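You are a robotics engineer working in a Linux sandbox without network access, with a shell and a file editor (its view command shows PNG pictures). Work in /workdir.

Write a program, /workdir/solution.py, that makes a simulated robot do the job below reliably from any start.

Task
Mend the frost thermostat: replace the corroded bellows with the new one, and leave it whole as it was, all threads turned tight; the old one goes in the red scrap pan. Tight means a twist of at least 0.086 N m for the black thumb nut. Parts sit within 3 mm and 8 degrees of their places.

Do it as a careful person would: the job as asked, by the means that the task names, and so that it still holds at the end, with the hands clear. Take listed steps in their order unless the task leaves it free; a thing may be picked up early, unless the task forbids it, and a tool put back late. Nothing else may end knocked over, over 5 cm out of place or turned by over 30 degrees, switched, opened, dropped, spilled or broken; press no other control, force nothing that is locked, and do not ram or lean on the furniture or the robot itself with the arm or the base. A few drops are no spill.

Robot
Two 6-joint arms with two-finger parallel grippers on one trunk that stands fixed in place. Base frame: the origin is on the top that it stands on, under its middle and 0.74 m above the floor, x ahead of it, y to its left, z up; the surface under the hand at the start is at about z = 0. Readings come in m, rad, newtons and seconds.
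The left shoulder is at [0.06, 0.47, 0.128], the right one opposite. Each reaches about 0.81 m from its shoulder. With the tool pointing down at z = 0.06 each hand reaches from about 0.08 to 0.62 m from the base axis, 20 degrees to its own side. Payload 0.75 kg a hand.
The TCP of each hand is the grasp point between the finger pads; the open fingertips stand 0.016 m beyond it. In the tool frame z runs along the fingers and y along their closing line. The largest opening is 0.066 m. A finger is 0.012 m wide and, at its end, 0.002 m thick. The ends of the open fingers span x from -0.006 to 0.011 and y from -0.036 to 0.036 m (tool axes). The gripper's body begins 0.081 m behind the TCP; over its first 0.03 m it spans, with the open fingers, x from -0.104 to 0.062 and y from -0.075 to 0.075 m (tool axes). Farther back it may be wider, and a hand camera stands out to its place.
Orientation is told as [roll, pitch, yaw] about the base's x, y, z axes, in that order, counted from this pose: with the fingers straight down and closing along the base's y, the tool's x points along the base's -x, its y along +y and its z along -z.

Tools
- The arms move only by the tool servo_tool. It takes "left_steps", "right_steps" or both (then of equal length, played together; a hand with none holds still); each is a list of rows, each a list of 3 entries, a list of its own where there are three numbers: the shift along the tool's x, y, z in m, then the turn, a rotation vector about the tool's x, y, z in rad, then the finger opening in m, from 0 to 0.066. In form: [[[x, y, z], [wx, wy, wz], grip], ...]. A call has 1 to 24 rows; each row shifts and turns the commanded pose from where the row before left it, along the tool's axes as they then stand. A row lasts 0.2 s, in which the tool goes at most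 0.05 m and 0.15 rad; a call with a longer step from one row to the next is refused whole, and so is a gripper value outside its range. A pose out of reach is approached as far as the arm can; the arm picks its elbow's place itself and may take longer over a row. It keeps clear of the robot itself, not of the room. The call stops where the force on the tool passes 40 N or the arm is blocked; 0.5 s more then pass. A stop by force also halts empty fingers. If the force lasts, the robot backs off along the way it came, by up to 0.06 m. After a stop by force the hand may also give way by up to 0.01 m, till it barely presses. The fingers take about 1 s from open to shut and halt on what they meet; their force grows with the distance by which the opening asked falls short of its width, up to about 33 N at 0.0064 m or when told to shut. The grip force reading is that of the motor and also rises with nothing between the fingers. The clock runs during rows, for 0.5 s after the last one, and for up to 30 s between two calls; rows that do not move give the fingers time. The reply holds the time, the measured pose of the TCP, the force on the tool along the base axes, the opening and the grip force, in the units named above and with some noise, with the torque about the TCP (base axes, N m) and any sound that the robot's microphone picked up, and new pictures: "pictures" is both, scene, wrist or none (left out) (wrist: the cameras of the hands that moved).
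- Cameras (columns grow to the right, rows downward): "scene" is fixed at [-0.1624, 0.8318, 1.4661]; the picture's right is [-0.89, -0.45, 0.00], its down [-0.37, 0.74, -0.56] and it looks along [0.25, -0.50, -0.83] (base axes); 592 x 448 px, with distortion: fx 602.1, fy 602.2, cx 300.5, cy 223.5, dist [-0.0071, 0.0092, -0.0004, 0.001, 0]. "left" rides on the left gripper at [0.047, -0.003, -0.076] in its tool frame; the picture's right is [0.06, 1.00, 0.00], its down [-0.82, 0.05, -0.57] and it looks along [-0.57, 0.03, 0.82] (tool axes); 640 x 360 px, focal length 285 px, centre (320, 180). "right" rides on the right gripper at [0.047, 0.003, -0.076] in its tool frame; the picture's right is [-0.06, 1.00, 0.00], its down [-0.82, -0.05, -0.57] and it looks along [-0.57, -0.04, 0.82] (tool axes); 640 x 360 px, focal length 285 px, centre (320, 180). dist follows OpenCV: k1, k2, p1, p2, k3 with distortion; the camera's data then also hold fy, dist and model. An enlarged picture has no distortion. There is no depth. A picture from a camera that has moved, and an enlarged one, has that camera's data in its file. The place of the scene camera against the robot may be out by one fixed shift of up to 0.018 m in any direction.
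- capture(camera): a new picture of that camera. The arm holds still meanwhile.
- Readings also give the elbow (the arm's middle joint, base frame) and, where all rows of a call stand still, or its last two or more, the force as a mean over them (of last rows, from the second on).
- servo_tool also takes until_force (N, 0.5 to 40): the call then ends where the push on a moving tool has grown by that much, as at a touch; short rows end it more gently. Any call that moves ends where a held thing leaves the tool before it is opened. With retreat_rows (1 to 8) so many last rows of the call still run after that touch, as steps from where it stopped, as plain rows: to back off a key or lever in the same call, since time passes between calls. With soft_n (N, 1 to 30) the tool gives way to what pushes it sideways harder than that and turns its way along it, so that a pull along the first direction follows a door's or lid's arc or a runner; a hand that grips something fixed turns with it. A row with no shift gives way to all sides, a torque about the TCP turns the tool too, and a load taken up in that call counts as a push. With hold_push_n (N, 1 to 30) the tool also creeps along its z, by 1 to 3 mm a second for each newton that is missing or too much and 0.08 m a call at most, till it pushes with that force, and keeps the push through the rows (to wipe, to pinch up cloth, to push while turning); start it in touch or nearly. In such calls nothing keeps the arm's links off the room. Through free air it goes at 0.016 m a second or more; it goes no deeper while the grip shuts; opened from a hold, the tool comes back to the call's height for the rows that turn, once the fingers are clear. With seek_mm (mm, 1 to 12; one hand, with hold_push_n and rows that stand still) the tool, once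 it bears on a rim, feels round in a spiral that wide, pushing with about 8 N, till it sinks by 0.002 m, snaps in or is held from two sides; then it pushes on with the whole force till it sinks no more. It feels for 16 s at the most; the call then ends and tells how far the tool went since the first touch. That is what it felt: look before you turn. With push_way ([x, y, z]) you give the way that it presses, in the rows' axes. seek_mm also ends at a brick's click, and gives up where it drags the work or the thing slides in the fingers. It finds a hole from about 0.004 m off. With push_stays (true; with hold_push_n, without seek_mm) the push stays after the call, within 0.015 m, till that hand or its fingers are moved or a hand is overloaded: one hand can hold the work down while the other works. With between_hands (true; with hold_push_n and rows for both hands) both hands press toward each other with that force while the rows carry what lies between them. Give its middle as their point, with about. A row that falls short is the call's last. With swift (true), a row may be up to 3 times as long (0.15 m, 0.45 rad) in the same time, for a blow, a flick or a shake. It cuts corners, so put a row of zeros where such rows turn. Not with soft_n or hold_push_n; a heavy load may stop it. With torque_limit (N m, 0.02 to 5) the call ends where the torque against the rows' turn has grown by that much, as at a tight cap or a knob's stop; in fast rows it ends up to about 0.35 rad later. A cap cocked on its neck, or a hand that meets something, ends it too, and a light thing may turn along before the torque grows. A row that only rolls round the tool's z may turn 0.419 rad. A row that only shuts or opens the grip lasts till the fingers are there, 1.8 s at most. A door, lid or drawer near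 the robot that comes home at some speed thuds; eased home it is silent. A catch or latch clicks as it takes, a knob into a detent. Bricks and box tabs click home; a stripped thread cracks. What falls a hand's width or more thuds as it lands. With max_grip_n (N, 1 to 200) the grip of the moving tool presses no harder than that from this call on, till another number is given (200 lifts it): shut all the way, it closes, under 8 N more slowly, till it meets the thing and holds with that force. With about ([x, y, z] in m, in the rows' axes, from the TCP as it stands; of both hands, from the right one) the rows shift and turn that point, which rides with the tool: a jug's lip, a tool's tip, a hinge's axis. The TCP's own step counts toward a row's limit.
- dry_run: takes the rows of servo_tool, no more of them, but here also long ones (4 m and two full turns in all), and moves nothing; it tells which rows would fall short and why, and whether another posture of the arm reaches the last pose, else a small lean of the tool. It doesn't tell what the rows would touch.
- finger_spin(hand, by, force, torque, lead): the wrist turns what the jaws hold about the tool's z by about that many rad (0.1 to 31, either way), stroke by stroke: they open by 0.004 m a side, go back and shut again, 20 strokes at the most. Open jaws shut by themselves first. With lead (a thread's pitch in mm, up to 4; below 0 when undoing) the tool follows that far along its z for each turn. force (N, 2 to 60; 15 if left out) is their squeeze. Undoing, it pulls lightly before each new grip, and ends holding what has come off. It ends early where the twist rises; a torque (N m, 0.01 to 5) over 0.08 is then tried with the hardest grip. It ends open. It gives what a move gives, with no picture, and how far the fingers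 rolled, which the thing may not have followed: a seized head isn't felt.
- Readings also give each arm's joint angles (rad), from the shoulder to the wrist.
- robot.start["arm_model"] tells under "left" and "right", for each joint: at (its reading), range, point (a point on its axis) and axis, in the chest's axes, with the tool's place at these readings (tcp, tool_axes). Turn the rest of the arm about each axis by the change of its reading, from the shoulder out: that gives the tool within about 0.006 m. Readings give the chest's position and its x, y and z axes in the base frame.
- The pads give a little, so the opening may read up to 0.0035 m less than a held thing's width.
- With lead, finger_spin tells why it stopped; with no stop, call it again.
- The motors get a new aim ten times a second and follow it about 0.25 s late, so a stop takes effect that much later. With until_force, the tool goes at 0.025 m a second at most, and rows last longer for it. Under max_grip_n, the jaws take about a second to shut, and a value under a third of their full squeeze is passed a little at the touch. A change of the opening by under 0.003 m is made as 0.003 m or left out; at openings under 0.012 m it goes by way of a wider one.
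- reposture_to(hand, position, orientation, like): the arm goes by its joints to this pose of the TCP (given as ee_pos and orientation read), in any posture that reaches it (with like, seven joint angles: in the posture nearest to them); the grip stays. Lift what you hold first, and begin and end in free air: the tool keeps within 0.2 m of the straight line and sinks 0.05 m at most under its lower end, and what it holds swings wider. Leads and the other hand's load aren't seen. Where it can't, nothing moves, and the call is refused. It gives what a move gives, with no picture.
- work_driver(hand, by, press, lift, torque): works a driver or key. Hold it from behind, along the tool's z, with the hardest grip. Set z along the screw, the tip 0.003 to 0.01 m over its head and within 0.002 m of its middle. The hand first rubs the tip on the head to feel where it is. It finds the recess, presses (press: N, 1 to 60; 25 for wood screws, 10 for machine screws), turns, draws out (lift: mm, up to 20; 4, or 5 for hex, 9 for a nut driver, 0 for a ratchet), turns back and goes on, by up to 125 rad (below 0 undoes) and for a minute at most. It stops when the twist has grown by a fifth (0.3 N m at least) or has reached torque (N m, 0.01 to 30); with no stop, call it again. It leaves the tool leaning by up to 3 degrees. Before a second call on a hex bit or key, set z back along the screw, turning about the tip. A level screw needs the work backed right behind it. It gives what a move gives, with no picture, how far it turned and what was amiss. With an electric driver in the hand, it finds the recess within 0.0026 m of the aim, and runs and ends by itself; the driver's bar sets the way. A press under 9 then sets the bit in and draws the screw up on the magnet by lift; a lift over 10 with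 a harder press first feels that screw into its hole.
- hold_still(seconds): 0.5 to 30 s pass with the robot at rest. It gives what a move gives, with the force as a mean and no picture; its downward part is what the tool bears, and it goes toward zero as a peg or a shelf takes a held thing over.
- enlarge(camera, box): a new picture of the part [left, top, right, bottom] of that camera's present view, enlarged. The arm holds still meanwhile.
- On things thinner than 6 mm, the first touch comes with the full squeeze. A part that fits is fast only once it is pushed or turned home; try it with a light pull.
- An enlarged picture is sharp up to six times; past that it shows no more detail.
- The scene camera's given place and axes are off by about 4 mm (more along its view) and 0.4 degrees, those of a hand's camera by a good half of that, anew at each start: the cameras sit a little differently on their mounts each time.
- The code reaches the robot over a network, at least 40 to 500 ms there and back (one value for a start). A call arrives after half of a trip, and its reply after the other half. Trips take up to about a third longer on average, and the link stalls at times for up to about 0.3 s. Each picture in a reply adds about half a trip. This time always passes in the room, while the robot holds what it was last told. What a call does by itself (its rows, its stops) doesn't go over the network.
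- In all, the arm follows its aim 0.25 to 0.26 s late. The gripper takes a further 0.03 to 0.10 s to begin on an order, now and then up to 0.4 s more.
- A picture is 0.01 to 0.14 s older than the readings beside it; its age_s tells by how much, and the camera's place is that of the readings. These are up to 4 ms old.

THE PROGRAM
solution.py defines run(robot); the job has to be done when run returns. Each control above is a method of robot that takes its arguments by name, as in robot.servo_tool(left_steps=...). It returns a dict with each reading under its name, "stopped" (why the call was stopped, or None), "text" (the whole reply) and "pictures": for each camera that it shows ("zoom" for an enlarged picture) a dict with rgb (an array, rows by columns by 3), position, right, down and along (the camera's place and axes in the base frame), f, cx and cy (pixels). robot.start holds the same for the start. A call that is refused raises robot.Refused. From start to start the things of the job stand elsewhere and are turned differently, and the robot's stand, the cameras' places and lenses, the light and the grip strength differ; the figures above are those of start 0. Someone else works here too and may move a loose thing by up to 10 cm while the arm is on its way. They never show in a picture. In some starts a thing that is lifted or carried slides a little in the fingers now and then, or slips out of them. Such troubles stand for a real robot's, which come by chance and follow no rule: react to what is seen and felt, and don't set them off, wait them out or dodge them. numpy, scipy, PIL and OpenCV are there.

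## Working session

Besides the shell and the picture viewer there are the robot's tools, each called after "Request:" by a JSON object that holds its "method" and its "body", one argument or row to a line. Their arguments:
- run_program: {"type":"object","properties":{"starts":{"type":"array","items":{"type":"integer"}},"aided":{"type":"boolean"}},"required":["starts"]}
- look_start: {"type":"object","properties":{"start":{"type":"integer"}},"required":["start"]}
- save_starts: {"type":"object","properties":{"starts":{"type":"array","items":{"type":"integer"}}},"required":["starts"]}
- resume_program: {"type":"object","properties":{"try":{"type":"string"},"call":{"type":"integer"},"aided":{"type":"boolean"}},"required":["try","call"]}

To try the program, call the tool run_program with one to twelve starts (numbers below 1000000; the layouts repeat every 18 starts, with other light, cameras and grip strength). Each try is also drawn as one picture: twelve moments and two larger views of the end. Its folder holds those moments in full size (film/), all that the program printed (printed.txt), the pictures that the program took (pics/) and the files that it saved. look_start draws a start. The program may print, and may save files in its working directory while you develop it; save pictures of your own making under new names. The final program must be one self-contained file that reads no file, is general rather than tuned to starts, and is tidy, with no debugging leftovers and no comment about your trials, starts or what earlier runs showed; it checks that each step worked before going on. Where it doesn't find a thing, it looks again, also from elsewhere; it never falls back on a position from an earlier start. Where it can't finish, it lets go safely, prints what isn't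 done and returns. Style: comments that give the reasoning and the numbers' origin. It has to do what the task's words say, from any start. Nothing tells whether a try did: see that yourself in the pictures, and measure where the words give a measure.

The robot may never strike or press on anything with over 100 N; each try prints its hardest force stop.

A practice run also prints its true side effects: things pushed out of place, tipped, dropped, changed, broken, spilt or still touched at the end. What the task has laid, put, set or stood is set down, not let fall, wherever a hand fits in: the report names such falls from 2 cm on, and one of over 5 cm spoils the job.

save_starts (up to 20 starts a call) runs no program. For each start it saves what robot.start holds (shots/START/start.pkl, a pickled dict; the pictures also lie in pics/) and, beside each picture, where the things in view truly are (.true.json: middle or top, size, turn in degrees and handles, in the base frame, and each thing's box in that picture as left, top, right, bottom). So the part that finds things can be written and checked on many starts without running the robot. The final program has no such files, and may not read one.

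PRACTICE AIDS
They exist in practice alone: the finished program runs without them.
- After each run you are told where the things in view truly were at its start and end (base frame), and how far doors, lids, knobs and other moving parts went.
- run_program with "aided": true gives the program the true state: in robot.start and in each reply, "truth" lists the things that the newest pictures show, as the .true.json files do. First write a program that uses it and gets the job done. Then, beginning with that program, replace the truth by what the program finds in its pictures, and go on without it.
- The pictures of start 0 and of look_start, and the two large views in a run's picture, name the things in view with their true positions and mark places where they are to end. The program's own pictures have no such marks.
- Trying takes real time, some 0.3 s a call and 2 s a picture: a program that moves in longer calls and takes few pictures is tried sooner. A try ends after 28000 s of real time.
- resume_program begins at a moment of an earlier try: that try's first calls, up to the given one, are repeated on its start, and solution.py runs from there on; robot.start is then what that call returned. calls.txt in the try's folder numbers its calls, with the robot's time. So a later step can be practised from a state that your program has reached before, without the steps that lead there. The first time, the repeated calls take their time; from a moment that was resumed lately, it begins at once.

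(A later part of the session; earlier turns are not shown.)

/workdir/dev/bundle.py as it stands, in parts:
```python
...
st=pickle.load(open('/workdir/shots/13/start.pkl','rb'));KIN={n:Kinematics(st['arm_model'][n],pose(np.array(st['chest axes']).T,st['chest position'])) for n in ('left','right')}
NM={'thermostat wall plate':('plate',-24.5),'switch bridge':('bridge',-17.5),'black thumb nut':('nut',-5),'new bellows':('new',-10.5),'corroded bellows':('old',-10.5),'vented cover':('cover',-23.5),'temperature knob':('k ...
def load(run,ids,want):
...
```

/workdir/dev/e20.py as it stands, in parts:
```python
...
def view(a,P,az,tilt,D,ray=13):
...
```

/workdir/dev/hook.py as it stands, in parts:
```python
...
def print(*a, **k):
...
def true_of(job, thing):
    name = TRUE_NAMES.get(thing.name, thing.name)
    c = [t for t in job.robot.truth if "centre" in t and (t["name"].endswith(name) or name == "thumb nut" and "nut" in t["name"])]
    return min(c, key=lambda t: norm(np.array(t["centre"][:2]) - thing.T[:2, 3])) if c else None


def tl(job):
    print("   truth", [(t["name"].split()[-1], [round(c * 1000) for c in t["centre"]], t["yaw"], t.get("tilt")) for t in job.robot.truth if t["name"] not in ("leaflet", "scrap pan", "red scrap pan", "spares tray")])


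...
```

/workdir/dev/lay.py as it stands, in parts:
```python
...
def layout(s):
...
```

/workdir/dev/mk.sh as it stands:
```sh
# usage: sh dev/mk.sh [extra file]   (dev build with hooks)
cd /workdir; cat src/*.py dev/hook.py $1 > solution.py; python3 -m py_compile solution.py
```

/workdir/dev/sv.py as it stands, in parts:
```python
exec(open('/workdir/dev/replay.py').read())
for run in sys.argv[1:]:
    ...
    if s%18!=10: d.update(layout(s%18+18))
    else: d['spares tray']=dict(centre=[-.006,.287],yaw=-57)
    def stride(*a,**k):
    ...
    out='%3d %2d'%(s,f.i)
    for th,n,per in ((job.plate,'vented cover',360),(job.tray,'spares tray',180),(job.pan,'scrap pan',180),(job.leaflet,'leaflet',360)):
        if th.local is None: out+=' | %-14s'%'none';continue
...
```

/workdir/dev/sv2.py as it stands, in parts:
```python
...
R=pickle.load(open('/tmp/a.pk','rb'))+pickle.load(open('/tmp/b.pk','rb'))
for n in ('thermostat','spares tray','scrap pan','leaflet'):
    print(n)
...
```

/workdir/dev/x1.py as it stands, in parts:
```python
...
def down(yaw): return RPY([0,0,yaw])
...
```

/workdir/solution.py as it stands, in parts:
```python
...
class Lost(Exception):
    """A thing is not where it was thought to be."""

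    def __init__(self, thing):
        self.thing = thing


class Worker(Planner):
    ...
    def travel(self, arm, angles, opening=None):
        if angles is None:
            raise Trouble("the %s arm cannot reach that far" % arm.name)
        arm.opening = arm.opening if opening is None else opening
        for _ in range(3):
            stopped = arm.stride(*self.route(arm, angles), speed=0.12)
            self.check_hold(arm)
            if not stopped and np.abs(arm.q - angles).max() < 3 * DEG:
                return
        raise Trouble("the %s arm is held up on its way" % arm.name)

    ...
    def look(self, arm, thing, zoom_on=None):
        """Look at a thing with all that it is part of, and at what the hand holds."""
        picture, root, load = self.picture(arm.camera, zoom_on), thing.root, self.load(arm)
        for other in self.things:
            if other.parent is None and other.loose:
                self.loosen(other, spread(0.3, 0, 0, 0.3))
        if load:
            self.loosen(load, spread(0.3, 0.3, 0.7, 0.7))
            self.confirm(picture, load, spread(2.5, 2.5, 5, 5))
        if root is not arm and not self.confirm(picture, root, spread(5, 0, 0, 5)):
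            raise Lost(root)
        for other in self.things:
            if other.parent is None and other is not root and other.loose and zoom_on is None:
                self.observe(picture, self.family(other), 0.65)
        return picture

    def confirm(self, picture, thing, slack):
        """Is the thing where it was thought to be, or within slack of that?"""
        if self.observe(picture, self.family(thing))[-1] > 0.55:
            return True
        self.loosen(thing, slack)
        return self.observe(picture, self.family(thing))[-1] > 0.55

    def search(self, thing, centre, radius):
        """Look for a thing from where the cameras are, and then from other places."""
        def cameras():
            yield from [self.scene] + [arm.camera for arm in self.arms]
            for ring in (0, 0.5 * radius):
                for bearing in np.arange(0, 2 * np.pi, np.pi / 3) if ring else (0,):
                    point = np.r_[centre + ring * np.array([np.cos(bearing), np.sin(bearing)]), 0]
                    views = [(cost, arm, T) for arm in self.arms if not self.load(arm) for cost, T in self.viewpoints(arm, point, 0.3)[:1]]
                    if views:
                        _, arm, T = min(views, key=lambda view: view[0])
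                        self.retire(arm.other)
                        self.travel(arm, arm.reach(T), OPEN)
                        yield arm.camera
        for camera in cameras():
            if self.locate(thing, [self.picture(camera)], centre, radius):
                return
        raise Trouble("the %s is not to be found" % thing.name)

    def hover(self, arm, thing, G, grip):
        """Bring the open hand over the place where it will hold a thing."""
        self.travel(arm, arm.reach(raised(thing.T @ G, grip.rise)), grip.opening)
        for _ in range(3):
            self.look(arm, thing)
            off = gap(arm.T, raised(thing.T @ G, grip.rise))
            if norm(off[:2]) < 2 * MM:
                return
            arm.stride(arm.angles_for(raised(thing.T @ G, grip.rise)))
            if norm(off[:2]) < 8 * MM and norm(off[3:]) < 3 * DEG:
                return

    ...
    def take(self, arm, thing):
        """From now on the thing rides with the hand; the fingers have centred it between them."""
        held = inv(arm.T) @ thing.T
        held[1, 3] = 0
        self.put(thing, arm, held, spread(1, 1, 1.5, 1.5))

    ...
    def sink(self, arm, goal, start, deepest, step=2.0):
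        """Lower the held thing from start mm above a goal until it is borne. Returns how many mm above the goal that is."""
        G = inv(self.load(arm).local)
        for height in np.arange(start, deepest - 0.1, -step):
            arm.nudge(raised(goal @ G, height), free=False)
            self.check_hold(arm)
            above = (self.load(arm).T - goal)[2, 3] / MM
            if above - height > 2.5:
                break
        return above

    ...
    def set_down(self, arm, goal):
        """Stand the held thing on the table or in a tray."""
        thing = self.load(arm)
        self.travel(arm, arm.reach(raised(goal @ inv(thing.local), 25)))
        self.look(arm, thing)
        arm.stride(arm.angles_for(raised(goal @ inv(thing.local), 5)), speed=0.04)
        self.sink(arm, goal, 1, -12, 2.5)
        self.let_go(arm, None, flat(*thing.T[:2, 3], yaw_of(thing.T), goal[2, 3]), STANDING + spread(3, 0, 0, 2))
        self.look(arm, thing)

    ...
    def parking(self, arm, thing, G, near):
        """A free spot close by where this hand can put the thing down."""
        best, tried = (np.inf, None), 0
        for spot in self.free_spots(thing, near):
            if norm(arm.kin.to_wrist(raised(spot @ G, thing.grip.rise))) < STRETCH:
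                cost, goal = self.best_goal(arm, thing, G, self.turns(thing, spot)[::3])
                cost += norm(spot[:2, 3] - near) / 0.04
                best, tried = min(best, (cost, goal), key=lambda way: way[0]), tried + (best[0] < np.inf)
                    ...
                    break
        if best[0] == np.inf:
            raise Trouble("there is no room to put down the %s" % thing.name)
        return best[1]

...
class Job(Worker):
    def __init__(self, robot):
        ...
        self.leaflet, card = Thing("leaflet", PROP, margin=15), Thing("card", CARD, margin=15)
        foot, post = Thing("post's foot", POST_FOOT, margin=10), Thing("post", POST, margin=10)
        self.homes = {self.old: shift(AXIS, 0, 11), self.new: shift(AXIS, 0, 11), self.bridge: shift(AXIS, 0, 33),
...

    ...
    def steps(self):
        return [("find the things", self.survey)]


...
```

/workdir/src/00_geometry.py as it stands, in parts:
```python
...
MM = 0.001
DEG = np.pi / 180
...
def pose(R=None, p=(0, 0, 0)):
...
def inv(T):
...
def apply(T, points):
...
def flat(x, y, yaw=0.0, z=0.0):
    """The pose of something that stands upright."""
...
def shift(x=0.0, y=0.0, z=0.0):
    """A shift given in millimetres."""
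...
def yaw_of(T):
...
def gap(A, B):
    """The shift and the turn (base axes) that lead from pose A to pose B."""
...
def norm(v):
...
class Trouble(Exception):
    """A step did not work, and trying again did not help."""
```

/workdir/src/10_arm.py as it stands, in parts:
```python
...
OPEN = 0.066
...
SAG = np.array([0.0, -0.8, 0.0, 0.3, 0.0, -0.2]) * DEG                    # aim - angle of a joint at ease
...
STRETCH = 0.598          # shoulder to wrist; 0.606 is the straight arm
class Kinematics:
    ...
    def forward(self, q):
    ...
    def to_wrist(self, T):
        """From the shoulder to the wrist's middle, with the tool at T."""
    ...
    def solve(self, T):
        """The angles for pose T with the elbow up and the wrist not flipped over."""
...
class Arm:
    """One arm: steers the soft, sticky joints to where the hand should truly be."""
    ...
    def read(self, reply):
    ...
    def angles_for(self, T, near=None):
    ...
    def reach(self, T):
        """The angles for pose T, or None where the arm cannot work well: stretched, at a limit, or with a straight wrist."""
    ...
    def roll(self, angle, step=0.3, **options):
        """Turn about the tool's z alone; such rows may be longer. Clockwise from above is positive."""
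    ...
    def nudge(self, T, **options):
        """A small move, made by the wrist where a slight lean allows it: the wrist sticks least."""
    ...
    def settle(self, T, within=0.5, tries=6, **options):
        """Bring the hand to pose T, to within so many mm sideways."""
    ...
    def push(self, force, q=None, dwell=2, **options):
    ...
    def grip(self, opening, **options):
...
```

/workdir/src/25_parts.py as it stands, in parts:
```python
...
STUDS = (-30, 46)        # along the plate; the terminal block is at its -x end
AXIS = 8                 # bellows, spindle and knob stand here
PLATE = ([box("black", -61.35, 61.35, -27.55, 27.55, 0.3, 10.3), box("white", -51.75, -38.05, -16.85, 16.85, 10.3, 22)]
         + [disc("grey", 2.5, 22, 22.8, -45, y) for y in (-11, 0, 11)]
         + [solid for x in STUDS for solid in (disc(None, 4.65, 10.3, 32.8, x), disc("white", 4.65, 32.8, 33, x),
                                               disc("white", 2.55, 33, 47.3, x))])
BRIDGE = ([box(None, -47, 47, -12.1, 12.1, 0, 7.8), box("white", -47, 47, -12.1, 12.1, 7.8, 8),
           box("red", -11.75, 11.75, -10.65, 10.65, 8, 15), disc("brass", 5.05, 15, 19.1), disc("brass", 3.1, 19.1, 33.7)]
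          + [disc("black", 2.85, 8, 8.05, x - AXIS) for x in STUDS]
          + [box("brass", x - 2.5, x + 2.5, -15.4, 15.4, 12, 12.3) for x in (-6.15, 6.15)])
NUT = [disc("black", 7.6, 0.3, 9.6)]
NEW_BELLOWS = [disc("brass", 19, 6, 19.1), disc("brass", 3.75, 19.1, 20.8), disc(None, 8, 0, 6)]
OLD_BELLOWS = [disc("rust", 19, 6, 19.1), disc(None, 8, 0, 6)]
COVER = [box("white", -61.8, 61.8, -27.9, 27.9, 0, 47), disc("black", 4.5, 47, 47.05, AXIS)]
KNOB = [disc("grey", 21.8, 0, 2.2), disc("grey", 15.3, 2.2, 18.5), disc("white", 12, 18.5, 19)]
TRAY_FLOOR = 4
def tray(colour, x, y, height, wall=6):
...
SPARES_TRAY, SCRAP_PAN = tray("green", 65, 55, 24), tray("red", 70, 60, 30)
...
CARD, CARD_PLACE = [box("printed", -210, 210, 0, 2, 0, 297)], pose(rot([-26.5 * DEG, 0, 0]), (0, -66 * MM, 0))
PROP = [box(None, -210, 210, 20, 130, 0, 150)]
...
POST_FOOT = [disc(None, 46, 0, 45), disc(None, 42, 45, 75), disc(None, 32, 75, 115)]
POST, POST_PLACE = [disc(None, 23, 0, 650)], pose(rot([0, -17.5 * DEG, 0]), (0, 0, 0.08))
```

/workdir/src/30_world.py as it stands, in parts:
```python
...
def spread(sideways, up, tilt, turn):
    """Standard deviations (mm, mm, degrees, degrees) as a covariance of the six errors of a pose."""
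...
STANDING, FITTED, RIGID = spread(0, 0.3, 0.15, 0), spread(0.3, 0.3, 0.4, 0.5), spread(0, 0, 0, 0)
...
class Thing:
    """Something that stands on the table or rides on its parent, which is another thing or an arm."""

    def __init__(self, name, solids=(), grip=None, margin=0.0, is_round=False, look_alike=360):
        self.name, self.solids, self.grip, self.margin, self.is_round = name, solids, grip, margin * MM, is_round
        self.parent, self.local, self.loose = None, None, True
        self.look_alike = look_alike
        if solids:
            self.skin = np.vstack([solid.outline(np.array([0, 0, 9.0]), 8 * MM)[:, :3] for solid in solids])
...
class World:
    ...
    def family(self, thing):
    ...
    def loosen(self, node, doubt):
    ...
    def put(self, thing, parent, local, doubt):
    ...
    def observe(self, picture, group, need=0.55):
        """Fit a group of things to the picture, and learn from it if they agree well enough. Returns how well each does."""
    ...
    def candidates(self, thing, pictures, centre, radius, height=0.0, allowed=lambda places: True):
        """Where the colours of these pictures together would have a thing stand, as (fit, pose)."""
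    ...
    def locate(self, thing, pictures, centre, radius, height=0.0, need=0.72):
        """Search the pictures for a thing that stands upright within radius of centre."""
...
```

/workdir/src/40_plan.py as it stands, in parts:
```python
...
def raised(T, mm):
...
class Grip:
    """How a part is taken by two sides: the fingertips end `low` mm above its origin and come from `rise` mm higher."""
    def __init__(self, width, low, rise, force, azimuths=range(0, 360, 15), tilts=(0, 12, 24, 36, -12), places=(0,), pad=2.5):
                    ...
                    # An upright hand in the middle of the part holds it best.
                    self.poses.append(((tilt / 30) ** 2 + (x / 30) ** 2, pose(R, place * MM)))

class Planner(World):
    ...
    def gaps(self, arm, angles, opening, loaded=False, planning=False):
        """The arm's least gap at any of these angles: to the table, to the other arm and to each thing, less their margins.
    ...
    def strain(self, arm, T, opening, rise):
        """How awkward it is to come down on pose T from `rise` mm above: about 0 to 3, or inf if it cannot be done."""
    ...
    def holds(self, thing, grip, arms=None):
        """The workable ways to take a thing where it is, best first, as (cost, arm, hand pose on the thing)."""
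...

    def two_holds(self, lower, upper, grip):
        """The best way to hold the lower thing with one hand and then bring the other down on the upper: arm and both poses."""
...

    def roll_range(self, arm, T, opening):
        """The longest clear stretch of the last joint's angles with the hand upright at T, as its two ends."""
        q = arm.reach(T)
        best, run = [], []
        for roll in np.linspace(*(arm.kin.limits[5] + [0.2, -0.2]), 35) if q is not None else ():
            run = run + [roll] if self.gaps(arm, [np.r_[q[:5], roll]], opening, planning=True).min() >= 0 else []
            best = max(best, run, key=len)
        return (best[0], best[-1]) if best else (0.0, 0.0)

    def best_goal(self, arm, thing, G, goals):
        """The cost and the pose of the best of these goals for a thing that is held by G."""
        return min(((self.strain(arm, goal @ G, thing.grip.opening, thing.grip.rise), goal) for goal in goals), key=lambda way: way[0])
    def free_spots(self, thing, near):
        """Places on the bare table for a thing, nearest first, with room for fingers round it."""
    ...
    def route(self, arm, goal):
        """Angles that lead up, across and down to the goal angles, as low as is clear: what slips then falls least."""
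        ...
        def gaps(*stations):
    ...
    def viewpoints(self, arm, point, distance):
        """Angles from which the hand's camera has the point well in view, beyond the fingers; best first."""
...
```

```bash
cd /workdir; cat > src/50_skills.py <<'E'


# ---------------------------------------------------------------- looking, taking and putting

class Lost(Trouble):
    """A thing is not where it was thought to be."""

    def __init__(self, thing):
        super().__init__("the %s is not where it was" % thing.name)
        self.thing = thing


class Worker(Planner):
    landmark = None      # a thing whose many edges help any picture that shows it

    def load(self, arm):
        return next((thing for thing in self.all_things if thing.parent is arm), None)

    def stand(self, thing, doubt, height=0.0):
        """Take a thing to stand upright under where it was last known."""
        self.put(thing, None, flat(*thing.T[:2, 3], yaw_of(thing.T), height), STANDING + doubt)

    def check_hold(self, arm):
        thing = self.load(arm)
        if thing and arm.width < thing.grip.width - 4 * MM:
            self.stand(thing, spread(20, 0, 0, 20))
            raise Lost(thing)

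    def travel(self, arm, angles, opening=None):
        if angles is None:
            raise Trouble("the %s arm cannot reach that far" % arm.name)
        arm.opening = arm.opening if opening is None else opening
        for _ in range(3):
            stopped = arm.stride(*self.route(arm, angles), speed=0.12)
            self.check_hold(arm)
            if not stopped and np.abs(arm.q - angles).max() < 3 * DEG:
                return
        raise Trouble("the %s arm is held up on its way" % arm.name)

    def retire(self, arm):
        if arm.opening > 0 and np.abs(arm.q - arm.rest).max() > 4 * DEG:
            self.travel(arm, arm.rest)

    def rise(self, arm, mm, speed=0.03):
        start = arm.T
        arm.stride(*[arm.angles_for(raised(start, part)) for part in np.linspace(0, mm, 2 + int(abs(mm) / 25))[1:]], speed=speed, dwell=2)
        self.check_hold(arm)

    def look(self, arm, thing, zoom_on=None):
        """Look at a thing with all that it is part of, and at what the hand holds."""
        picture, root, load = self.picture(arm.camera, zoom_on), thing.root, self.load(arm)
        for other in self.things:
            if other.parent is None and other.loose:
                self.loosen(other, spread(0.3, 0, 0, 0.3))
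        if load:
            self.loosen(load, spread(0.3, 0.3, 0.7, 0.7))
            self.confirm(picture, load, spread(2.5, 2.5, 5, 5))
        if root is not self.landmark:
            self.observe(picture, self.family(self.landmark), 0.65)
        if root is not arm and not self.confirm(picture, root, spread(5, 0, 0, 5)):
            raise Lost(root)
        return picture

    def confirm(self, picture, thing, slack):
        """Is the thing where it was thought to be, or within slack of that?"""
        if self.observe(picture, self.family(thing))[-1] > 0.55:
            return True
        self.loosen(thing, slack)
        return self.observe(picture, self.family(thing))[-1] > 0.55

    def bring_camera(self, point, distance, arms):
        """Move the empty hand that can do so best to where it sees a point. Returns that arm, if there is one."""
        views = [(cost, arm, T) for arm in arms if arm.opening > 0 for cost, T in self.viewpoints(arm, point, distance)[:1]]
        if not views:
            return None
        _, arm, T = min(views, key=lambda view: view[0])
        self.retire(arm.other)
        self.travel(arm, arm.reach(T), OPEN)
        return arm

    def search(self, thing, centre, radius, height=0.0):
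        """Look for a thing from where the cameras are, and then from other places."""
        def cameras():
            yield from [arm.camera for arm in self.arms] + [self.scene]
            for ring in (0, 0.6 * radius):
                for bearing in np.arange(0, 2 * np.pi, np.pi / 3) if ring else (0,):
                    arm = self.bring_camera(np.r_[centre + ring * np.array([np.cos(bearing), np.sin(bearing)]), 0], 0.26, self.arms)
                    if arm:
                        yield arm.camera
        for camera in cameras():
            if self.locate(thing, [self.picture(camera)], centre, radius, height):
                return
        raise Trouble("the %s is not to be found" % thing.name)

    def hover(self, arm, thing, G, grip):
        """Bring the open hand over the place where it will hold a thing."""
        self.retire(arm.other)
        for _ in range(4):
            self.travel(arm, arm.reach(raised(thing.T @ G, grip.rise)), grip.opening)
            self.look(arm, thing)
            off = gap(arm.T, raised(thing.T @ G, grip.rise))
            if norm(off[:3]) < 6 * MM and norm(off[3:]) < 3 * DEG:
                return

    def reach_round(self, arm, thing, G, grip):
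        self.hover(arm, thing, G, grip)
        arm.settle(raised(thing.T @ G, grip.rise), 1.2, 2)
        arm.stride(*[arm.angles_for(raised(thing.T @ G, mm)) for mm in (grip.rise / 2, 2)], speed=0.04)
        arm.settle(thing.T @ G, 0.8, 3, free=False)

    def shut_on(self, arm, thing, grip):
        arm.grip(0, max_grip_n=grip.force)
        self.loosen(thing.root, spread(0.7, 0, 0, 1))
        if abs(arm.width - grip.width) > 3 * MM:
            self.leave(arm, grip)
            raise Lost(thing.root)

    def leave(self, arm, grip):
        """Open the hand and draw it up and off."""
        arm.push([0, 0, 0])
        arm.grip(grip.opening)
        self.rise(arm, grip.rise, 0.05)

    def take(self, arm, thing):
        """From now on the thing rides with the hand; the fingers have centred it between them."""
        held = inv(arm.T) @ thing.T
        held[1, 3] = 0
        self.put(thing, arm, held, spread(1, 1, 1.5, 1.5))

    def pick(self, thing, goals=None):
        """Lift a thing in the way that suits it best, and suits one of the goals too if that can be."""
        ways = self.holds(thing, thing.grip)
        if not ways:
            raise Trouble("no hand can get at the %s" % thing.name)
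        best = (np.inf, *ways[0][1:])
        for cost, arm, G in ways if goals else ():
            if cost < best[0] - 0.3:
                best = min(best, (cost + self.best_goal(arm, thing, G, goals)[0], arm, G), key=lambda way: way[0])
        _, arm, G = best
        self.reach_round(arm, thing, G, thing.grip)
        self.shut_on(arm, thing, thing.grip)
        height = 15 if thing.parent is None else thing.clear
        self.take(arm, thing)
        self.rise(arm, height)

    def fetch(self, thing, goal):
        """Get a thing into a hand that can take it to the goal. Returns that arm, and the goal as it is best turned."""
        goals = self.turns(thing, goal)
        for _ in range(3):
            if thing.parent not in self.arms:
                self.pick(thing, goals)
            arm = thing.parent
            cost, goal = self.best_goal(arm, thing, inv(thing.local), goals)
            if cost < np.inf:
                return arm, goal
            self.park(arm, goal[:2, 3])      # for the other hand, or for another hold
        raise Trouble("no hand can take the %s to its place" % thing.name)

    def sink(self, arm, goal, start, deepest, step=2.0):
        """Lower the held thing from start mm above a goal until it is borne. Returns how many mm above the goal that is."""
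        thing = self.load(arm)
        for height in np.arange(start, deepest - 0.1, -step):
            arm.nudge(raised(goal @ inv(thing.local), height), free=False)
            self.check_hold(arm)
            above = (thing.T - goal)[2, 3] / MM
            if above - height > 2.5:
                break
        return above

    def set_down(self, arm, goal):
        """Stand the held thing on the table or in a tray."""
        thing = self.load(arm)
        self.travel(arm, arm.reach(raised(goal @ inv(thing.local), 18)))
        self.look(arm, thing)
        arm.stride(arm.angles_for(raised(goal @ inv(thing.local), 5)), speed=0.04)
        self.sink(arm, goal, 1, -12, 2.5)
        self.stand(thing, spread(2, 1, 0, 2), goal[2, 3])
        self.leave(arm, thing.grip)
        self.look(arm, thing)

    def turns(self, thing, goal):
        return [goal @ flat(0, 0, turn * DEG) for turn in (range(0, 360, 30) if thing.is_round else (0,))]

    def parking(self, arm, thing, G, near):
        """A free spot close by where this hand can put the thing down."""
        best = (np.inf, None)
        for spot in self.free_spots(thing, near):
            distance = norm(spot[:2, 3] - near) / 0.04
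            if distance > best[0] - 0.3:
                break
            if norm(arm.kin.to_wrist(raised(spot @ G, thing.grip.rise))) < STRETCH:
                cost, goal = self.best_goal(arm, thing, G, self.turns(thing, spot)[::3])
                best = min(best, (cost + distance, goal), key=lambda way: way[0])
        if best[0] == np.inf:
            raise Trouble("there is no room to put down the %s" % thing.name)
        return best[1]

    def park(self, arm, near):
        thing = self.load(arm)
        self.set_down(arm, self.parking(arm, thing, inv(thing.local), near))
E
cat > src/60_job.py <<'E'


# ---------------------------------------------------------------- the job

TURN = 2 * np.pi
SPINDLE_GRIP = Grip(4.6, 27.5, 25, 200, tilts=(0, 15, 30, 45, -15, -30))


class Job(Worker):
    def __init__(self, robot):
        self.plate = self.landmark = Thing("thermostat", PLATE, look_alike=180)
        self.old = Thing("corroded bellows", OLD_BELLOWS, Grip(36.8, 7, 45, 15), clear=42, is_round=True)
        self.new = Thing("new bellows", NEW_BELLOWS, self.old.grip, clear=42, is_round=True)
        self.bridge = Thing("bridge", BRIDGE, Grip(23.2, 8.5, 35, 200, (90, 270), (0, 12, 24, -12)), clear=24)
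        self.nuts = [Thing("thumb nut", NUT, Grip(14.6, 1.0, 30, 200, tilts=(0,), pad=0), clear=16, is_round=True) for _ in STUDS]
        self.cover = Thing("cover", COVER, Grip(55.3, 25, 62, 200, (0, 180), (0, 15, 30, 45, -15, -30), (4, -12, 20, -28, 36)), clear=66)
        self.knob = Thing("knob", KNOB, Grip(31, 5, 30, 200, tilts=(0, 12, 24, 36, 46, -12, -24)), clear=20, is_round=True)
        self.tray, self.pan = Thing("spares tray", SPARES_TRAY, margin=2, look_alike=90), Thing("scrap pan", SCRAP_PAN, margin=2, look_alike=90)
        self.leaflet, card = Thing("leaflet", PROP, margin=15), Thing("card", CARD, margin=15)
        foot, post = Thing("post's foot", POST_FOOT, margin=10), Thing("post", POST, margin=10)
        self.homes = {self.old: shift(AXIS, 0, 11), self.bridge: shift(AXIS, 0, 33), self.cover: shift(0, 0, 10), self.knob: shift(AXIS, 0, 58)}
        self.homes.update({nut: shift(x, 0, 41) for nut, x in zip(self.nuts, STUDS)})
        super().__init__(robot, [self.plate, *self.homes, self.new, self.tray, self.pan, self.leaflet, card, foot, post])
        for part, home in self.homes.items():
            self.put(part, self.plate, home, FITTED)
        self.homes[self.new] = self.homes[self.old]
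        self.put(card, self.leaflet, CARD_PLACE, RIGID)
        self.put(foot, None, np.eye(4), RIGID)
        self.put(post, foot, POST_PLACE, RIGID)
        foot.loose = False

    @property
    def middle(self):
        return self.plate.T[:2, 3]

    # ---- finding the things

    def survey(self):
        for arm in self.arms:
            # Back along its own length the arm meets nothing, wherever the things stand.
            arm.stride(np.r_[arm.q[0], arm.rest[1:5], arm.q[5]], arm.rest, speed=0.15)
        wanted, scene, evidence = (self.plate, self.tray, self.pan), self.picture(self.scene), 0
        for station in range(len(self.arms[0].lookouts)):
            for arm in self.arms if station else ():
                arm.stride(arm.lookouts[station])
            pictures = [scene] + [self.picture(arm.camera) for arm in self.arms]
            for thing in wanted:
                if thing.local is not None or self.locate(thing, pictures[station > 0:], np.array([0.15, 0]), 0.55):
                    for picture in pictures[station > 0:]:
                        self.observe(picture, self.family(thing), 0.72)
            evidence = self.find_leaflet(pictures, evidence)
            if all(thing.local is not None for thing in wanted):
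                break
        for thing in wanted:
            if thing.local is None:
                self.search(thing, np.array([0.2, 0]), 0.35)

    def find_leaflet(self, pictures, evidence):
        def faces_robot(places):
            return np.cos(np.arctan2(places[:, 1], places[:, 0] - 0.1) - places[:, 2] - np.pi / 2) > 0.6

        fit, T = self.candidates(self.leaflet, pictures, np.array([0.15, 0]), 0.7, allowed=faces_robot)[0]
        if fit > max(evidence, 0.4):
            self.put(self.leaflet, None, T, STANDING + spread(15, 0, 0, 3))
            for picture in pictures:
                self.observe(picture, self.family(self.leaflet))
        return max(fit, evidence)

    def inspect(self):
        """See the things from close by; each hand's errors are learnt on the thermostat."""
        for arm in self.arms:
            if self.bring_camera(apply(self.plate.T, [0, 0, 0.05]), 0.2, [arm]):
                self.look(arm, self.plate)
        for thing in (self.pan, self.tray):
            self.bring_camera(thing.T[:3, 3], 0.24, self.arms)
            self.search(thing, thing.T[:2, 3], 0.13)
        self.search(self.new, self.tray.T[:2, 3], 0.06, TRAY_FLOOR * MM)

    # ---- push fits

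    def hold_cover_and(self, thing, grip):
        """One hand on the cover and the other on a part above it. Returns the arms in that order."""
        first, H, G = self.two_holds(self.cover, thing, grip)
        for arm, part, hold, its_grip in ((first, self.cover, H, self.cover.grip), (first.other, thing, G, grip)):
            self.reach_round(arm, part, hold, its_grip)
            self.shut_on(arm, part, its_grip)
        return first, first.other

    def pull_off(self, arm, thing):
        """The thermostat stands loose, so the other hand presses down a little harder than this one pulls."""
        holder = arm.other
        self.take(arm, thing)
        angles, holder_angles, start = arm.q, holder.q, (arm.T - holder.T)[2, 3]
        for force in range(6, 35, 4):
            holder.push([0, 0, -min(force + 4, 32)], holder_angles)
            arm.push([0, 0, force], angles)
            print("   pull", force, arm.force, holder.force, ((arm.T - holder.T)[2, 3] - start) / MM, arm.width, holder.width)  # DEV
            if (arm.T - holder.T)[2, 3] - start > 3 * MM:
                arm.push([0, 0, 0])
                holder.push([0, 0, 0])
                return
        self.put(thing, self.plate, self.homes[thing], FITTED)
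        raise Trouble("the %s does not come off" % thing.name)

    def take_off_knob(self):
        if self.knob.parent is self.plate:
            holder, arm = self.hold_cover_and(self.knob, self.knob.grip)
            self.pull_off(arm, self.knob)
            self.rise(arm, self.knob.clear)
        self.lay_aside(self.knob)
        for arm in self.arms:
            if arm.opening == 0:
                self.leave(arm, self.cover.grip)

    def take_off_cover(self):
        if self.cover.parent is self.plate:
            arm, holder = self.hold_cover_and(self.bridge, SPINDLE_GRIP)
            self.pull_off(arm, self.cover)
            self.leave(holder, SPINDLE_GRIP)
            self.retire(holder)
            self.rise(arm, self.cover.clear - (self.cover.T - self.plate.T @ self.homes[self.cover])[2, 3] / MM)
        self.lay_aside(self.cover)

    def lay_aside(self, thing):
        if thing.parent is self.plate:
            self.pick(thing)
        if thing.parent in self.arms:
            self.park(thing.parent, thing.T[:2, 3])

    # ---- threads

    def nut_hold(self, arm, nut, T, roll):
        """The hand's pose on a nut at T when the last joint is at roll."""
        q = arm.kin.solve(T @ nut.grip.poses[0][1])
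        return inv(T) @ arm.kin.forward(np.r_[q[:5], roll + arm.offset[5]])

    def strokes(self, nut, T, arms):
        """The arm that can best turn a nut at T, and between which angles of its last joint."""
        ways = []
        for arm in arms:
            cost, G = min(((self.strain(arm, T @ G, nut.grip.opening, nut.grip.rise), G) for _, G in nut.grip.poses), key=lambda way: way[0])
            low, high = self.roll_range(arm, T @ G, nut.grip.opening)
            ways.append((cost + 6 / (high - low + 1e-9), arm, low, high))
        cost, arm, low, high = min(ways, key=lambda way: way[0])
        if cost > 20:
            raise Trouble("there is no room to turn the %s" % nut.name)
        return arm, low, high

    def regrip(self, arm, nut, roll):
        """Open the fingers, roll back, and shut them on the nut again with the hand over its axis."""
        arm.grip(0.025)
        arm.roll(arm.kin.roll_sign * (roll - arm.aim[5]), 0.4)
        self.loosen(self.plate, spread(1, 0, 0, 2))
        self.look(arm, nut)
        arm.settle(nut.T @ self.nut_hold(arm, nut, nut.T, arm.q[5]), 0.5, 3, free=False)
        self.shut_on(arm, nut, nut.grip)

    def comes_free(self, arm, nut):
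        """Lift the nut a little and see whether the thermostat stays behind."""
        self.look(arm, nut)
        start, before, standing = arm.T, inv(self.plate.T) @ arm.T, self.plate.T
        self.take(arm, nut)
        arm.settle(raised(start, 5), 1, 3, free=False)
        self.loosen(self.plate, spread(1, 3, 2, 1))
        seen = self.confirm(self.picture(arm.camera), self.plate, spread(3, 3, 3, 3))
        parted = (inv(self.plate.T) @ arm.T - before)[2, 3]
        print("   lift", seen, parted / MM, (arm.T - start)[2, 3] / MM)  # DEV
        self.stand(self.plate, spread(2, 0, 0, 2))
        if seen and parted > 0.6 * (arm.T - start)[2, 3]:
            return True
        self.put(nut, self.plate, inv(standing) @ start @ nut.local, FITTED)
        arm.settle(start, 1, 3, free=False)
        return False

    def unscrew(self, nut):
        if nut.parent is self.plate:
            arm, low, high = self.strokes(nut, nut.T, self.arms)
            self.hover(arm, nut, self.nut_hold(arm, nut, nut.T, high - 0.1), nut.grip)
            self.reach_round(arm, nut, self.nut_hold(arm, nut, nut.T, low), nut.grip)
            self.shut_on(arm, nut, nut.grip)
            for stroke in range(int(10 * TURN / (high - low))):
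                turns = (nut.local - self.homes[nut])[2, 3] / PITCH
                arm.push([0, 0, -15 if turns < 0.4 else -6])
                arm.roll(low - high)
                print("   stroke %.2f" % turns, arm.force, arm.torque, (inv(nut.T) @ arm.T)[:3, 3] / MM, arm.width)  # DEV
                arm.push([0, 0, 0])
                nut.local = pose(None, (0, 0, PITCH * (high - low) / TURN)) @ nut.local
                if turns + (high - low) / TURN > 5 and self.comes_free(arm, nut):
                    break
                self.regrip(arm, nut, low)
            else:
                raise Trouble("the %s does not come off" % nut.name)
            self.rise(arm, 8)
        self.lay_aside(nut)

    # ---- the bellows

    def scrap_old(self):
        arm, goal = self.fetch(self.old, self.pan.T @ shift(z=TRAY_FLOOR))
        in_pan = inv(self.pan.T) @ goal
        self.travel(arm, arm.reach(raised(goal @ inv(self.old.local), 45)))
        self.look(arm, self.pan)
        self.set_down(arm, self.pan.T @ in_pan)

    # ---- putting it together

    def align(self, arm, thing, home, height):
        """Hold a part so many mm above its place on the plate, going by pictures that show both."""
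        self.retire(arm.other)
        self.travel(arm, arm.reach(raised(self.plate.T @ home @ inv(thing.local), height + 8)))
        for attempt in range(5):
            self.look(arm, self.plate)
            target = raised(self.plate.T @ home @ inv(thing.local), height)
            off = gap(arm.T, target)
            print("   align", off[:3] / MM, off[3:] / DEG)  # DEV
            arm.settle(target, 0.4)
            if attempt and norm(off[:2]) < 1 * MM:
                return

    def fit(self, thing):
        """Lower a part into its place. Returns the arm, which still holds it."""
        arm, goal = self.fetch(thing, self.plate.T @ self.homes[thing])
        home = inv(self.plate.T) @ goal
        self.align(arm, thing, home, thing.clear - 5)
        above = self.sink(arm, self.plate.T @ home, thing.clear - 7, -6)
        print("   above", above)  # DEV
        return arm, home

    def seat(self, thing):
        arm, home = self.fit(thing)
        self.put(thing, self.plate, home, FITTED)
        self.leave(arm, thing.grip)
        self.look(arm, thing)

    def steps(self):
        return [("find the things", self.survey), ("see them from close by", self.inspect),
                ("take off the knob", self.take_off_knob), ("take off the cover", self.take_off_cover),
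                ("undo one nut", lambda: self.unscrew(self.nuts[0])), ("undo the other nut", lambda: self.unscrew(self.nuts[1])),
                ("take off the bridge", lambda: self.lay_aside(self.bridge)), ("put the old bellows in the pan", self.scrap_old),
                ("seat the new bellows", lambda: self.seat(self.new)), ("put the bridge back", lambda: self.seat(self.bridge))]


def run(robot):
    job = Job(robot)
    for what, step in job.steps():
        step()
E
python3 - <<'E'
def sub(path, a, b, n=1):
    s=open(path).read(); assert s.count(a)>=1, (path,a); open(path,'w').write(s.replace(a,b) if n==0 else s.replace(a,b,n))
sub('/workdir/src/30_world.py','''margin=0.0, is_round=False, look_alike=360):''','''margin=0.0, clear=0, is_round=False, look_alike=360):''')
sub('/workdir/src/30_world.py','''        self.look_alike = look_alike
''','''        self.clear, self.look_alike = clear, look_alike
''')
sub('/workdir/src/25_parts.py','''AXIS = 8 ''','''PITCH = 1.0 * MM
AXIS = 8 ''')
E
cat > dev/kin.py <<'E'
# kinematic dry run of the whole plan on the true layouts: python3 dev/kin.py 0 1 2 ...
import pickle,sys,os,time,traceback,glob
sys.path.insert(0,'/workdir/dev');from lay import layout
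exec(''.join(open(f).read() for f in sorted(glob.glob('/workdir/src/*.py'))).replace('print("  ','(lambda *a:0)("  '))
np.set_printoptions(precision=2,suppress=True,linewidth=200)
class R:
    Refused=Exception
def play(self,steps,end,**k):
    self.aim=end;self.q=end-SAG;self.calls=getattr(self,'calls',0)+1;self.time+=.5+.2*len(steps)
    if self.opening>0:self.width=self.opening
Arm.play=play;Arm.learn_ease=lambda *a:None
def stride(self,*t,**k):
    self.calls=getattr(self,'calls',0)+1;self.q=t[-1];self.aim=self.q+SAG
    assert (np.abs(self.q-self.kin.limits.mean(1))<np.ptp(self.kin.limits,axis=1)/2).all(),self.q
    if self.opening>0:self.width=self.opening
Arm.stride=stride;Arm.push=lambda *a,**k:None
def shut_on(self,arm,thing,grip): arm.opening=0;arm.width=grip.width
Job.shut_on=shut_on;Job.look=lambda *a,**k:None;Job.search=lambda *a,**k:None
Job.pull_off=lambda self,arm,thing:self.take(arm,thing)
def comes_free(self,arm,nut): self.take(arm,nut);self.rise(arm,5);return True
Job.comes_free=comes_free
def sink(self,arm,goal,*a,**k): arm.stride(arm.angles_for(goal@inv(self.load(arm).local)));return 0
Job.sink=sink
LOG=[]
def wrapm(name,fmt):
    f=getattr(Job,name)
    def g(self,*a,**k):
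        r=f(self,*a,**k);LOG.append(fmt(self,r,*a));return r
    setattr(Job,name,g)
tilt=lambda T:np.arccos(np.clip(-T[2,2],-1,1))/DEG
wrapm('two_holds',lambda s,r,lo,up,g:'%s%s x%.0f t%.0f/%.0f'%(up.name[0],r[0].name[0].upper(),r[1][0,3]/MM,tilt(r[1]),tilt(r[2])))
wrapm('strokes',lambda s,r,*a:'n%s%.0f'%(r[0].name[0].upper(),(r[2]-r[1])/DEG))
wrapm('parking',lambda s,r,arm,th,G,near:'P%s%s%.0f'%(th.name[0],arm.name[0].upper(),norm(r[:2,3]-near)/MM))
wrapm('fetch',lambda s,r,th,g:'F%s%s t%.0f'%(th.name[0],r[0].name[0].upper(),tilt(r[0].T)))
exec(open('/workdir/dev/kin_extra.py').read())
for s in map(int,sys.argv[1:]):
    r=R();r.start=pickle.load(open(f'/workdir/shots/{s}/start.pkl','rb'));d=layout(s)
    if s%18!=10: d.update(layout(s%18+18))
    else: d['spares tray']=dict(centre=[-.006,.287],yaw=-57)
    job=Job(r);LOG.clear();t0=time.time()
    if 'new bellows' not in d: d['new bellows']=d.get('spares tray',dict(centre=[.2,-.25],yaw=0))
    if 'spares tray' not in d: d['spares tray']=d['new bellows']
    if 'scrap pan' not in d: d['scrap pan']=dict(centre=d['red scrap pan']['top'],yaw=d['red scrap pan']['yaw'])
    for th,n in ((job.plate,'vented cover'),(job.tray,'spares tray'),(job.pan,'scrap pan'),(job.leaflet,'leaflet'),(job.new,'new bellows')):
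        if n in d: job.put(th,None,flat(*d[n]['centre'][:2],d[n]['yaw']*DEG)@shift(y=-30 if n=='leaflet' else 0,z=4 if th is job.new else 0),STANDING)
    for a in job.arms: a.stride(a.rest)
    try:
        for what,step in job.steps()[1:]: step()
    except Exception as e:
        LOG.append('!! %s: %s'%(what,e if isinstance(e,Trouble) else traceback.format_exc()))
    print(s,'%.0fs'%(time.time()-t0),' | '.join(LOG),flush=True)
E
touch dev/kin_extra.py; export OMP_NUM_THREADS=1; time python3 dev/kin.py 13 0
```

```text
13 9s kR x44 t30/24 | PkL90 | bR x44 t30/30 | PcR135 | nR327 | !! undo one nut: Traceback (most recent call last):
  File "/workdir/dev/kin.py", line 48, in <module>
    for what,step in job.steps()[1:]: step()
                                      ~~~~^^
  File "<string>", line 1452, in <lambda>
  File "<string>", line 1402, in unscrew
  File "/workdir/dev/kin.py", line 20, in comes_free
    def comes_free(self,arm,nut): self.take(arm,nut);self.rise(arm,5);return True
                                                     ~~~~~~~~~^^^^^^^
  File "<string>", line 1060, in rise
  File "/workdir/dev/kin.py", line 14, in stride
    assert (np.abs(self.q-self.kin.limits.mean(1))<np.ptp(self.kin.limits,axis=1)/2).all(),self.q
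           ~~~~~~~~~~~~~~~~~~~~~~~~~~~~~~~~~~~~~~~~~~~~~~~~~~~~~~~~~~~~~~~~~~~~~~~~~~~~~^^
AssertionError: [ 1.12  0.38  1.59  0.    1.17 -8.56]

0 13s kR x44 t30/24 | PkL87 | bR x44 t30/30 | PcR168 | nL327 | PtL75 | nR327 | !! undo the other nut: Traceback (most recent call last):
  File "/workdir/dev/kin.py", line 48, in <module>
    for what,step in job.steps()[1:]: step()
                                      ~~~~^^
  File "<string>", line 1452, in <lambda>
  File "<string>", line 1402, in unscrew
  File "/workdir/dev/kin.py", line 20, in comes_free
    def comes_free(self,arm,nut): self.take(arm,nut);self.rise(arm,5);return True
                                                     ~~~~~~~~~^^^^^^^
  File "<string>", line 1060, in rise
  File "/workdir/dev/kin.py", line 14, in stride
    assert (np.abs(self.q-self.kin.limits.mean(1))<np.ptp(self.kin.limits,axis=1)/2).all(),self.q
           ~~~~~~~~~~~~~~~~~~~~~~~~~~~~~~~~~~~~~~~~~~~~~~~~~~~~~~~~~~~~~~~~~~~~~~~~~~~~~^^
AssertionError: [ 1.38  0.37  1.61  0.    1.16 -8.56]

real	0m22.917s
user	0m22.403s
sys	0m0.365s
```

```bash
cd /workdir; cat > dev/sub.py <<'E'
import glob
def sub(f, a, b, n=1):
    path=glob.glob('/workdir/src/%s*.py'%f)[0]
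    s=open(path).read(); assert s.count(a)>=1, (path,a)
    assert n==0 or s.count(a)==1, ('many',path,a)
    open(path,'w').write(s.replace(a,b))
def between(f, a, b, new):
    path=glob.glob('/workdir/src/%s*.py'%f)[0]
    s=open(path).read(); assert s.count(a)==1,(s.count(a),a); i=s.index(a); j=s.index(b,i+1) if b else len(s)
    open(path,'w').write(s[:i]+new+s[j:])
E
python3 - <<'E'
import sys;sys.path.insert(0,'/workdir/dev');from sub import *
sub('40','(x / 30) ** 2','((x - places[0]) / 15) ** 2')
sub('60','(4, -12, 20, -28, 36)','(6, -6, 18, -18, 30, 42)')
between('40','    def roll_range','    def best_goal','''    def roll_range(self, arm, T, opening):
        """The longest clear stretch of the last joint's turn (clockwise) with the hand upright at T, as its two ends."""
        q = arm.reach(T)
        best, run = [], []
        for roll in np.linspace(*(arm.kin.limits[5] + [0.2, -0.2]), 35) if q is not None else ():
            clear = self.gaps(arm, [np.r_[q[:5], arm.kin.roll_sign * roll]], opening, planning=True).min() >= 0
            run = run + [roll] if clear else []
            best = max(best, run, key=len)
        return (best[0], best[-1]) if best else (0.0, 0.0)

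''')
sub('60','np.r_[q[:5], roll + arm.offset[5]]','np.r_[q[:5], arm.kin.roll_sign * roll + arm.offset[5]]')
sub('60','arm.roll(arm.kin.roll_sign * (roll - arm.aim[5]), 0.4)','arm.roll(roll - arm.kin.roll_sign * arm.aim[5], 0.4)')
sub('60','nut.T, arm.q[5]), 0.5','nut.T, arm.kin.roll_sign * arm.q[5]), 0.5')
sub('60','nut.T, high - 0.1), nut.grip)','nut.T, max(low, high - np.pi)), nut.grip)')
sub('60','nut.T, low), nut.grip)','nut.T, high), nut.grip)')
sub('60','self.regrip(arm, nut, low)','self.regrip(arm, nut, high)')
E
export OMP_NUM_THREADS=1; (python3 dev/kin.py 0 1 2 3 4 5 6 7 8 > /tmp/k1.txt &  python3 dev/kin.py 9 10 11 12 13 14 15 16 17 > /tmp/k2.txt; wait); cat /tmp/k1.txt /tmp/k2.txt | cut -c1-260
```

```text
0 20s kR x38 t30/24 | PkL87 | bL x-14 t30/30 | PcL150 | nL327 | PtL75 | nR327 | PtR85 | PbR162 | FcR t0 | FnL t0 | FbR t0
1 13s kR x38 t30/24 | PkL85 | bR x26 t30/45 | PcR95 | nR327 | PtR75 | nR327 | PtR67 | PbR121 | FcR t0 | FnR t12 | FbR t0
2 9s kR x36 t45/46 | PkL85 | bR x14 t30/45 | !! take off the cover: there is no clear way for the left arm
3 16s kR x38 t30/24 | PkL90 | bR x38 t30/30 | PcR91 | nL327 | PtL75 | nR327 | PtR54 | PbR101 | FcR t0 | FnL t0 | FbR t0
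4 15s kR x38 t30/24 | PkL91 | bR x26 t30/45 | PcR128 | nL327 | PtL81 | nL327 | PtL54 | PbL142 | FcL t12 | FnL t0 | FbL t0
5 18s kL x-26 t30/24 | PkR90 | bL x-14 t30/30 | PcL91 | nL327 | PtL81 | nR327 | PtR60 | PbR121 | FcR t0 | FnL t0 | FbR t0
6 23s kL x38 t30/24 | PkR127 | bR x-14 t30/30 | PcR129 | nR327 | PtR67 | nR327 | PtR75 | PbL165 | FcL t0 | FnR t12 | FbL t0
7 14s kR x38 t30/24 | PkL87 | bR x26 t30/45 | PcR121 | nR327 | PtR81 | nR327 | PtR54 | PbR181 | FcR t0 | FnR t0 | FbR t0
8 14s kL x-26 t30/24 | PkR90 | bL x-14 t30/30 | PcL121 | nL327 | PtL76 | nR327 | PtR60 | PbL134 | FcR t12 | FnL t12 | FbL t12
9 20s kL x38 t30/24 | PkR127 | bL x38 t30/30 | PcL135 | nR327 | PtR67 | nR327 | PtR150 | PbL216 | FcL t0 | FnR t12 | FbL t0
10 3s !! take off the knob: the two hands cannot both get at the thermostat
11 14s kL x-26 t30/24 | PkR85 | bL x-14 t30/30 | PcL87 | nR327 | PtR67 | nR327 | PtR54 | PbR124 | FcR t0 | FnL t12 | FbR t0
12 20s kL x-26 t30/24 | PkR108 | bL x-14 t30/30 | PcL127 | nL327 | PtL76 | nR327 | PtR67 | PbL165 | FcR t0 | FnL t12 | FbL t0
13 16s kR x38 t30/24 | PkL90 | bR x38 t30/30 | PcR135 | nR327 | PtR67 | nR327 | PtR60 | PbR117 | FcR t12 | FnL t12 | FbR t0
14 14s kL x-26 t30/24 | PkR87 | bL x-14 t30/30 | PcL87 | nL327 | PtL75 | nL327 | PtL64 | PbL121 | FcR t12 | FnL t12 | FbL t12
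15 20s kL x-26 t30/24 | PkR87 | bL x-14 t30/30 | PcL96 | nR327 | PtR75 | nR327 | PtR54 | PbR121 | FcR t0 | FnL t0 | FbR t0
16 14s kR x38 t30/24 | PkL96 | bL x-14 t30/30 | PcL121 | nR327 | PtR75 | nR327 | PtR60 | PbR87 | FcR t0 | FnL t24 | FbR t0
17 10s kR x-26 t30/24 | PkL114 | !! take off the knob: there is no clear way for the left arm
```

```bash
cd /workdir; sh dev/mk.sh; echo ok
```

```text
ok
```

Request:
{"method": "run_program", "body": {
  "starts": [13],
  "aided": true
}}

```text
start 13: the program ran to its end; ended at 668 s after 310 calls; force stops 0; side effects: fr old bellows is still touched; picture: runs/034_start13/film.png
truly, at the start (base frame, m): thermostat wall plate middle [0.26, -0.099, 0.025], turned -76.0 degrees; new bellows middle [0.159, 0.18, 0.015], turned -76.0 degrees; vented cover middle [0.26, -0.099, 0.034], turned -76.0 degrees; temperature knob middle [0.262, -0.107, 0.067], turned -76.0 degrees; red scrap pan top [0.24, -0.32, 0.004], turned -90.0 degrees; scrap pan middle [0.24, -0.32, 0.015], turned -90.0 degrees; leaflet middle [0.477, -0.041, 0.133], turned -85.0 degrees
truly, at the end (base frame, m): thermostat wall plate middle [0.258, -0.106, 0.025], turned -80.0 degrees; new bellows middle [0.159, 0.18, 0.015], turned -76.0 degrees; switch bridge middle [0.187, -0.187, 0.018], turned -35.0 degrees; black thumb nut middle [0.314, -0.043, 0.005], turned -154.0 degrees; black thumb nut middle [0.272, -0.211, 0.005], turned 151.0 degrees; vented cover middle [0.252, 0.023, 0.024], turned -165.0 degrees; temperature knob middle [0.176, -0.105, 0.01], turned -87.0 degrees; corroded bellows middle [0.252, -0.342, 0.065], turned -96.0 degrees; red scrap pan top [0.24, -0.32, 0.004], turned -90.0 degrees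; scrap pan middle [0.24, -0.32, 0.015], turned -90.0 degrees; leaflet middle [0.477, -0.041, 0.133], turned -85.0 degrees; spares tray middle [0.159, 0.18, 0.012], turned -76.0 degrees
EXC <run_path>.Lost: the scrap pan is not where it was
```

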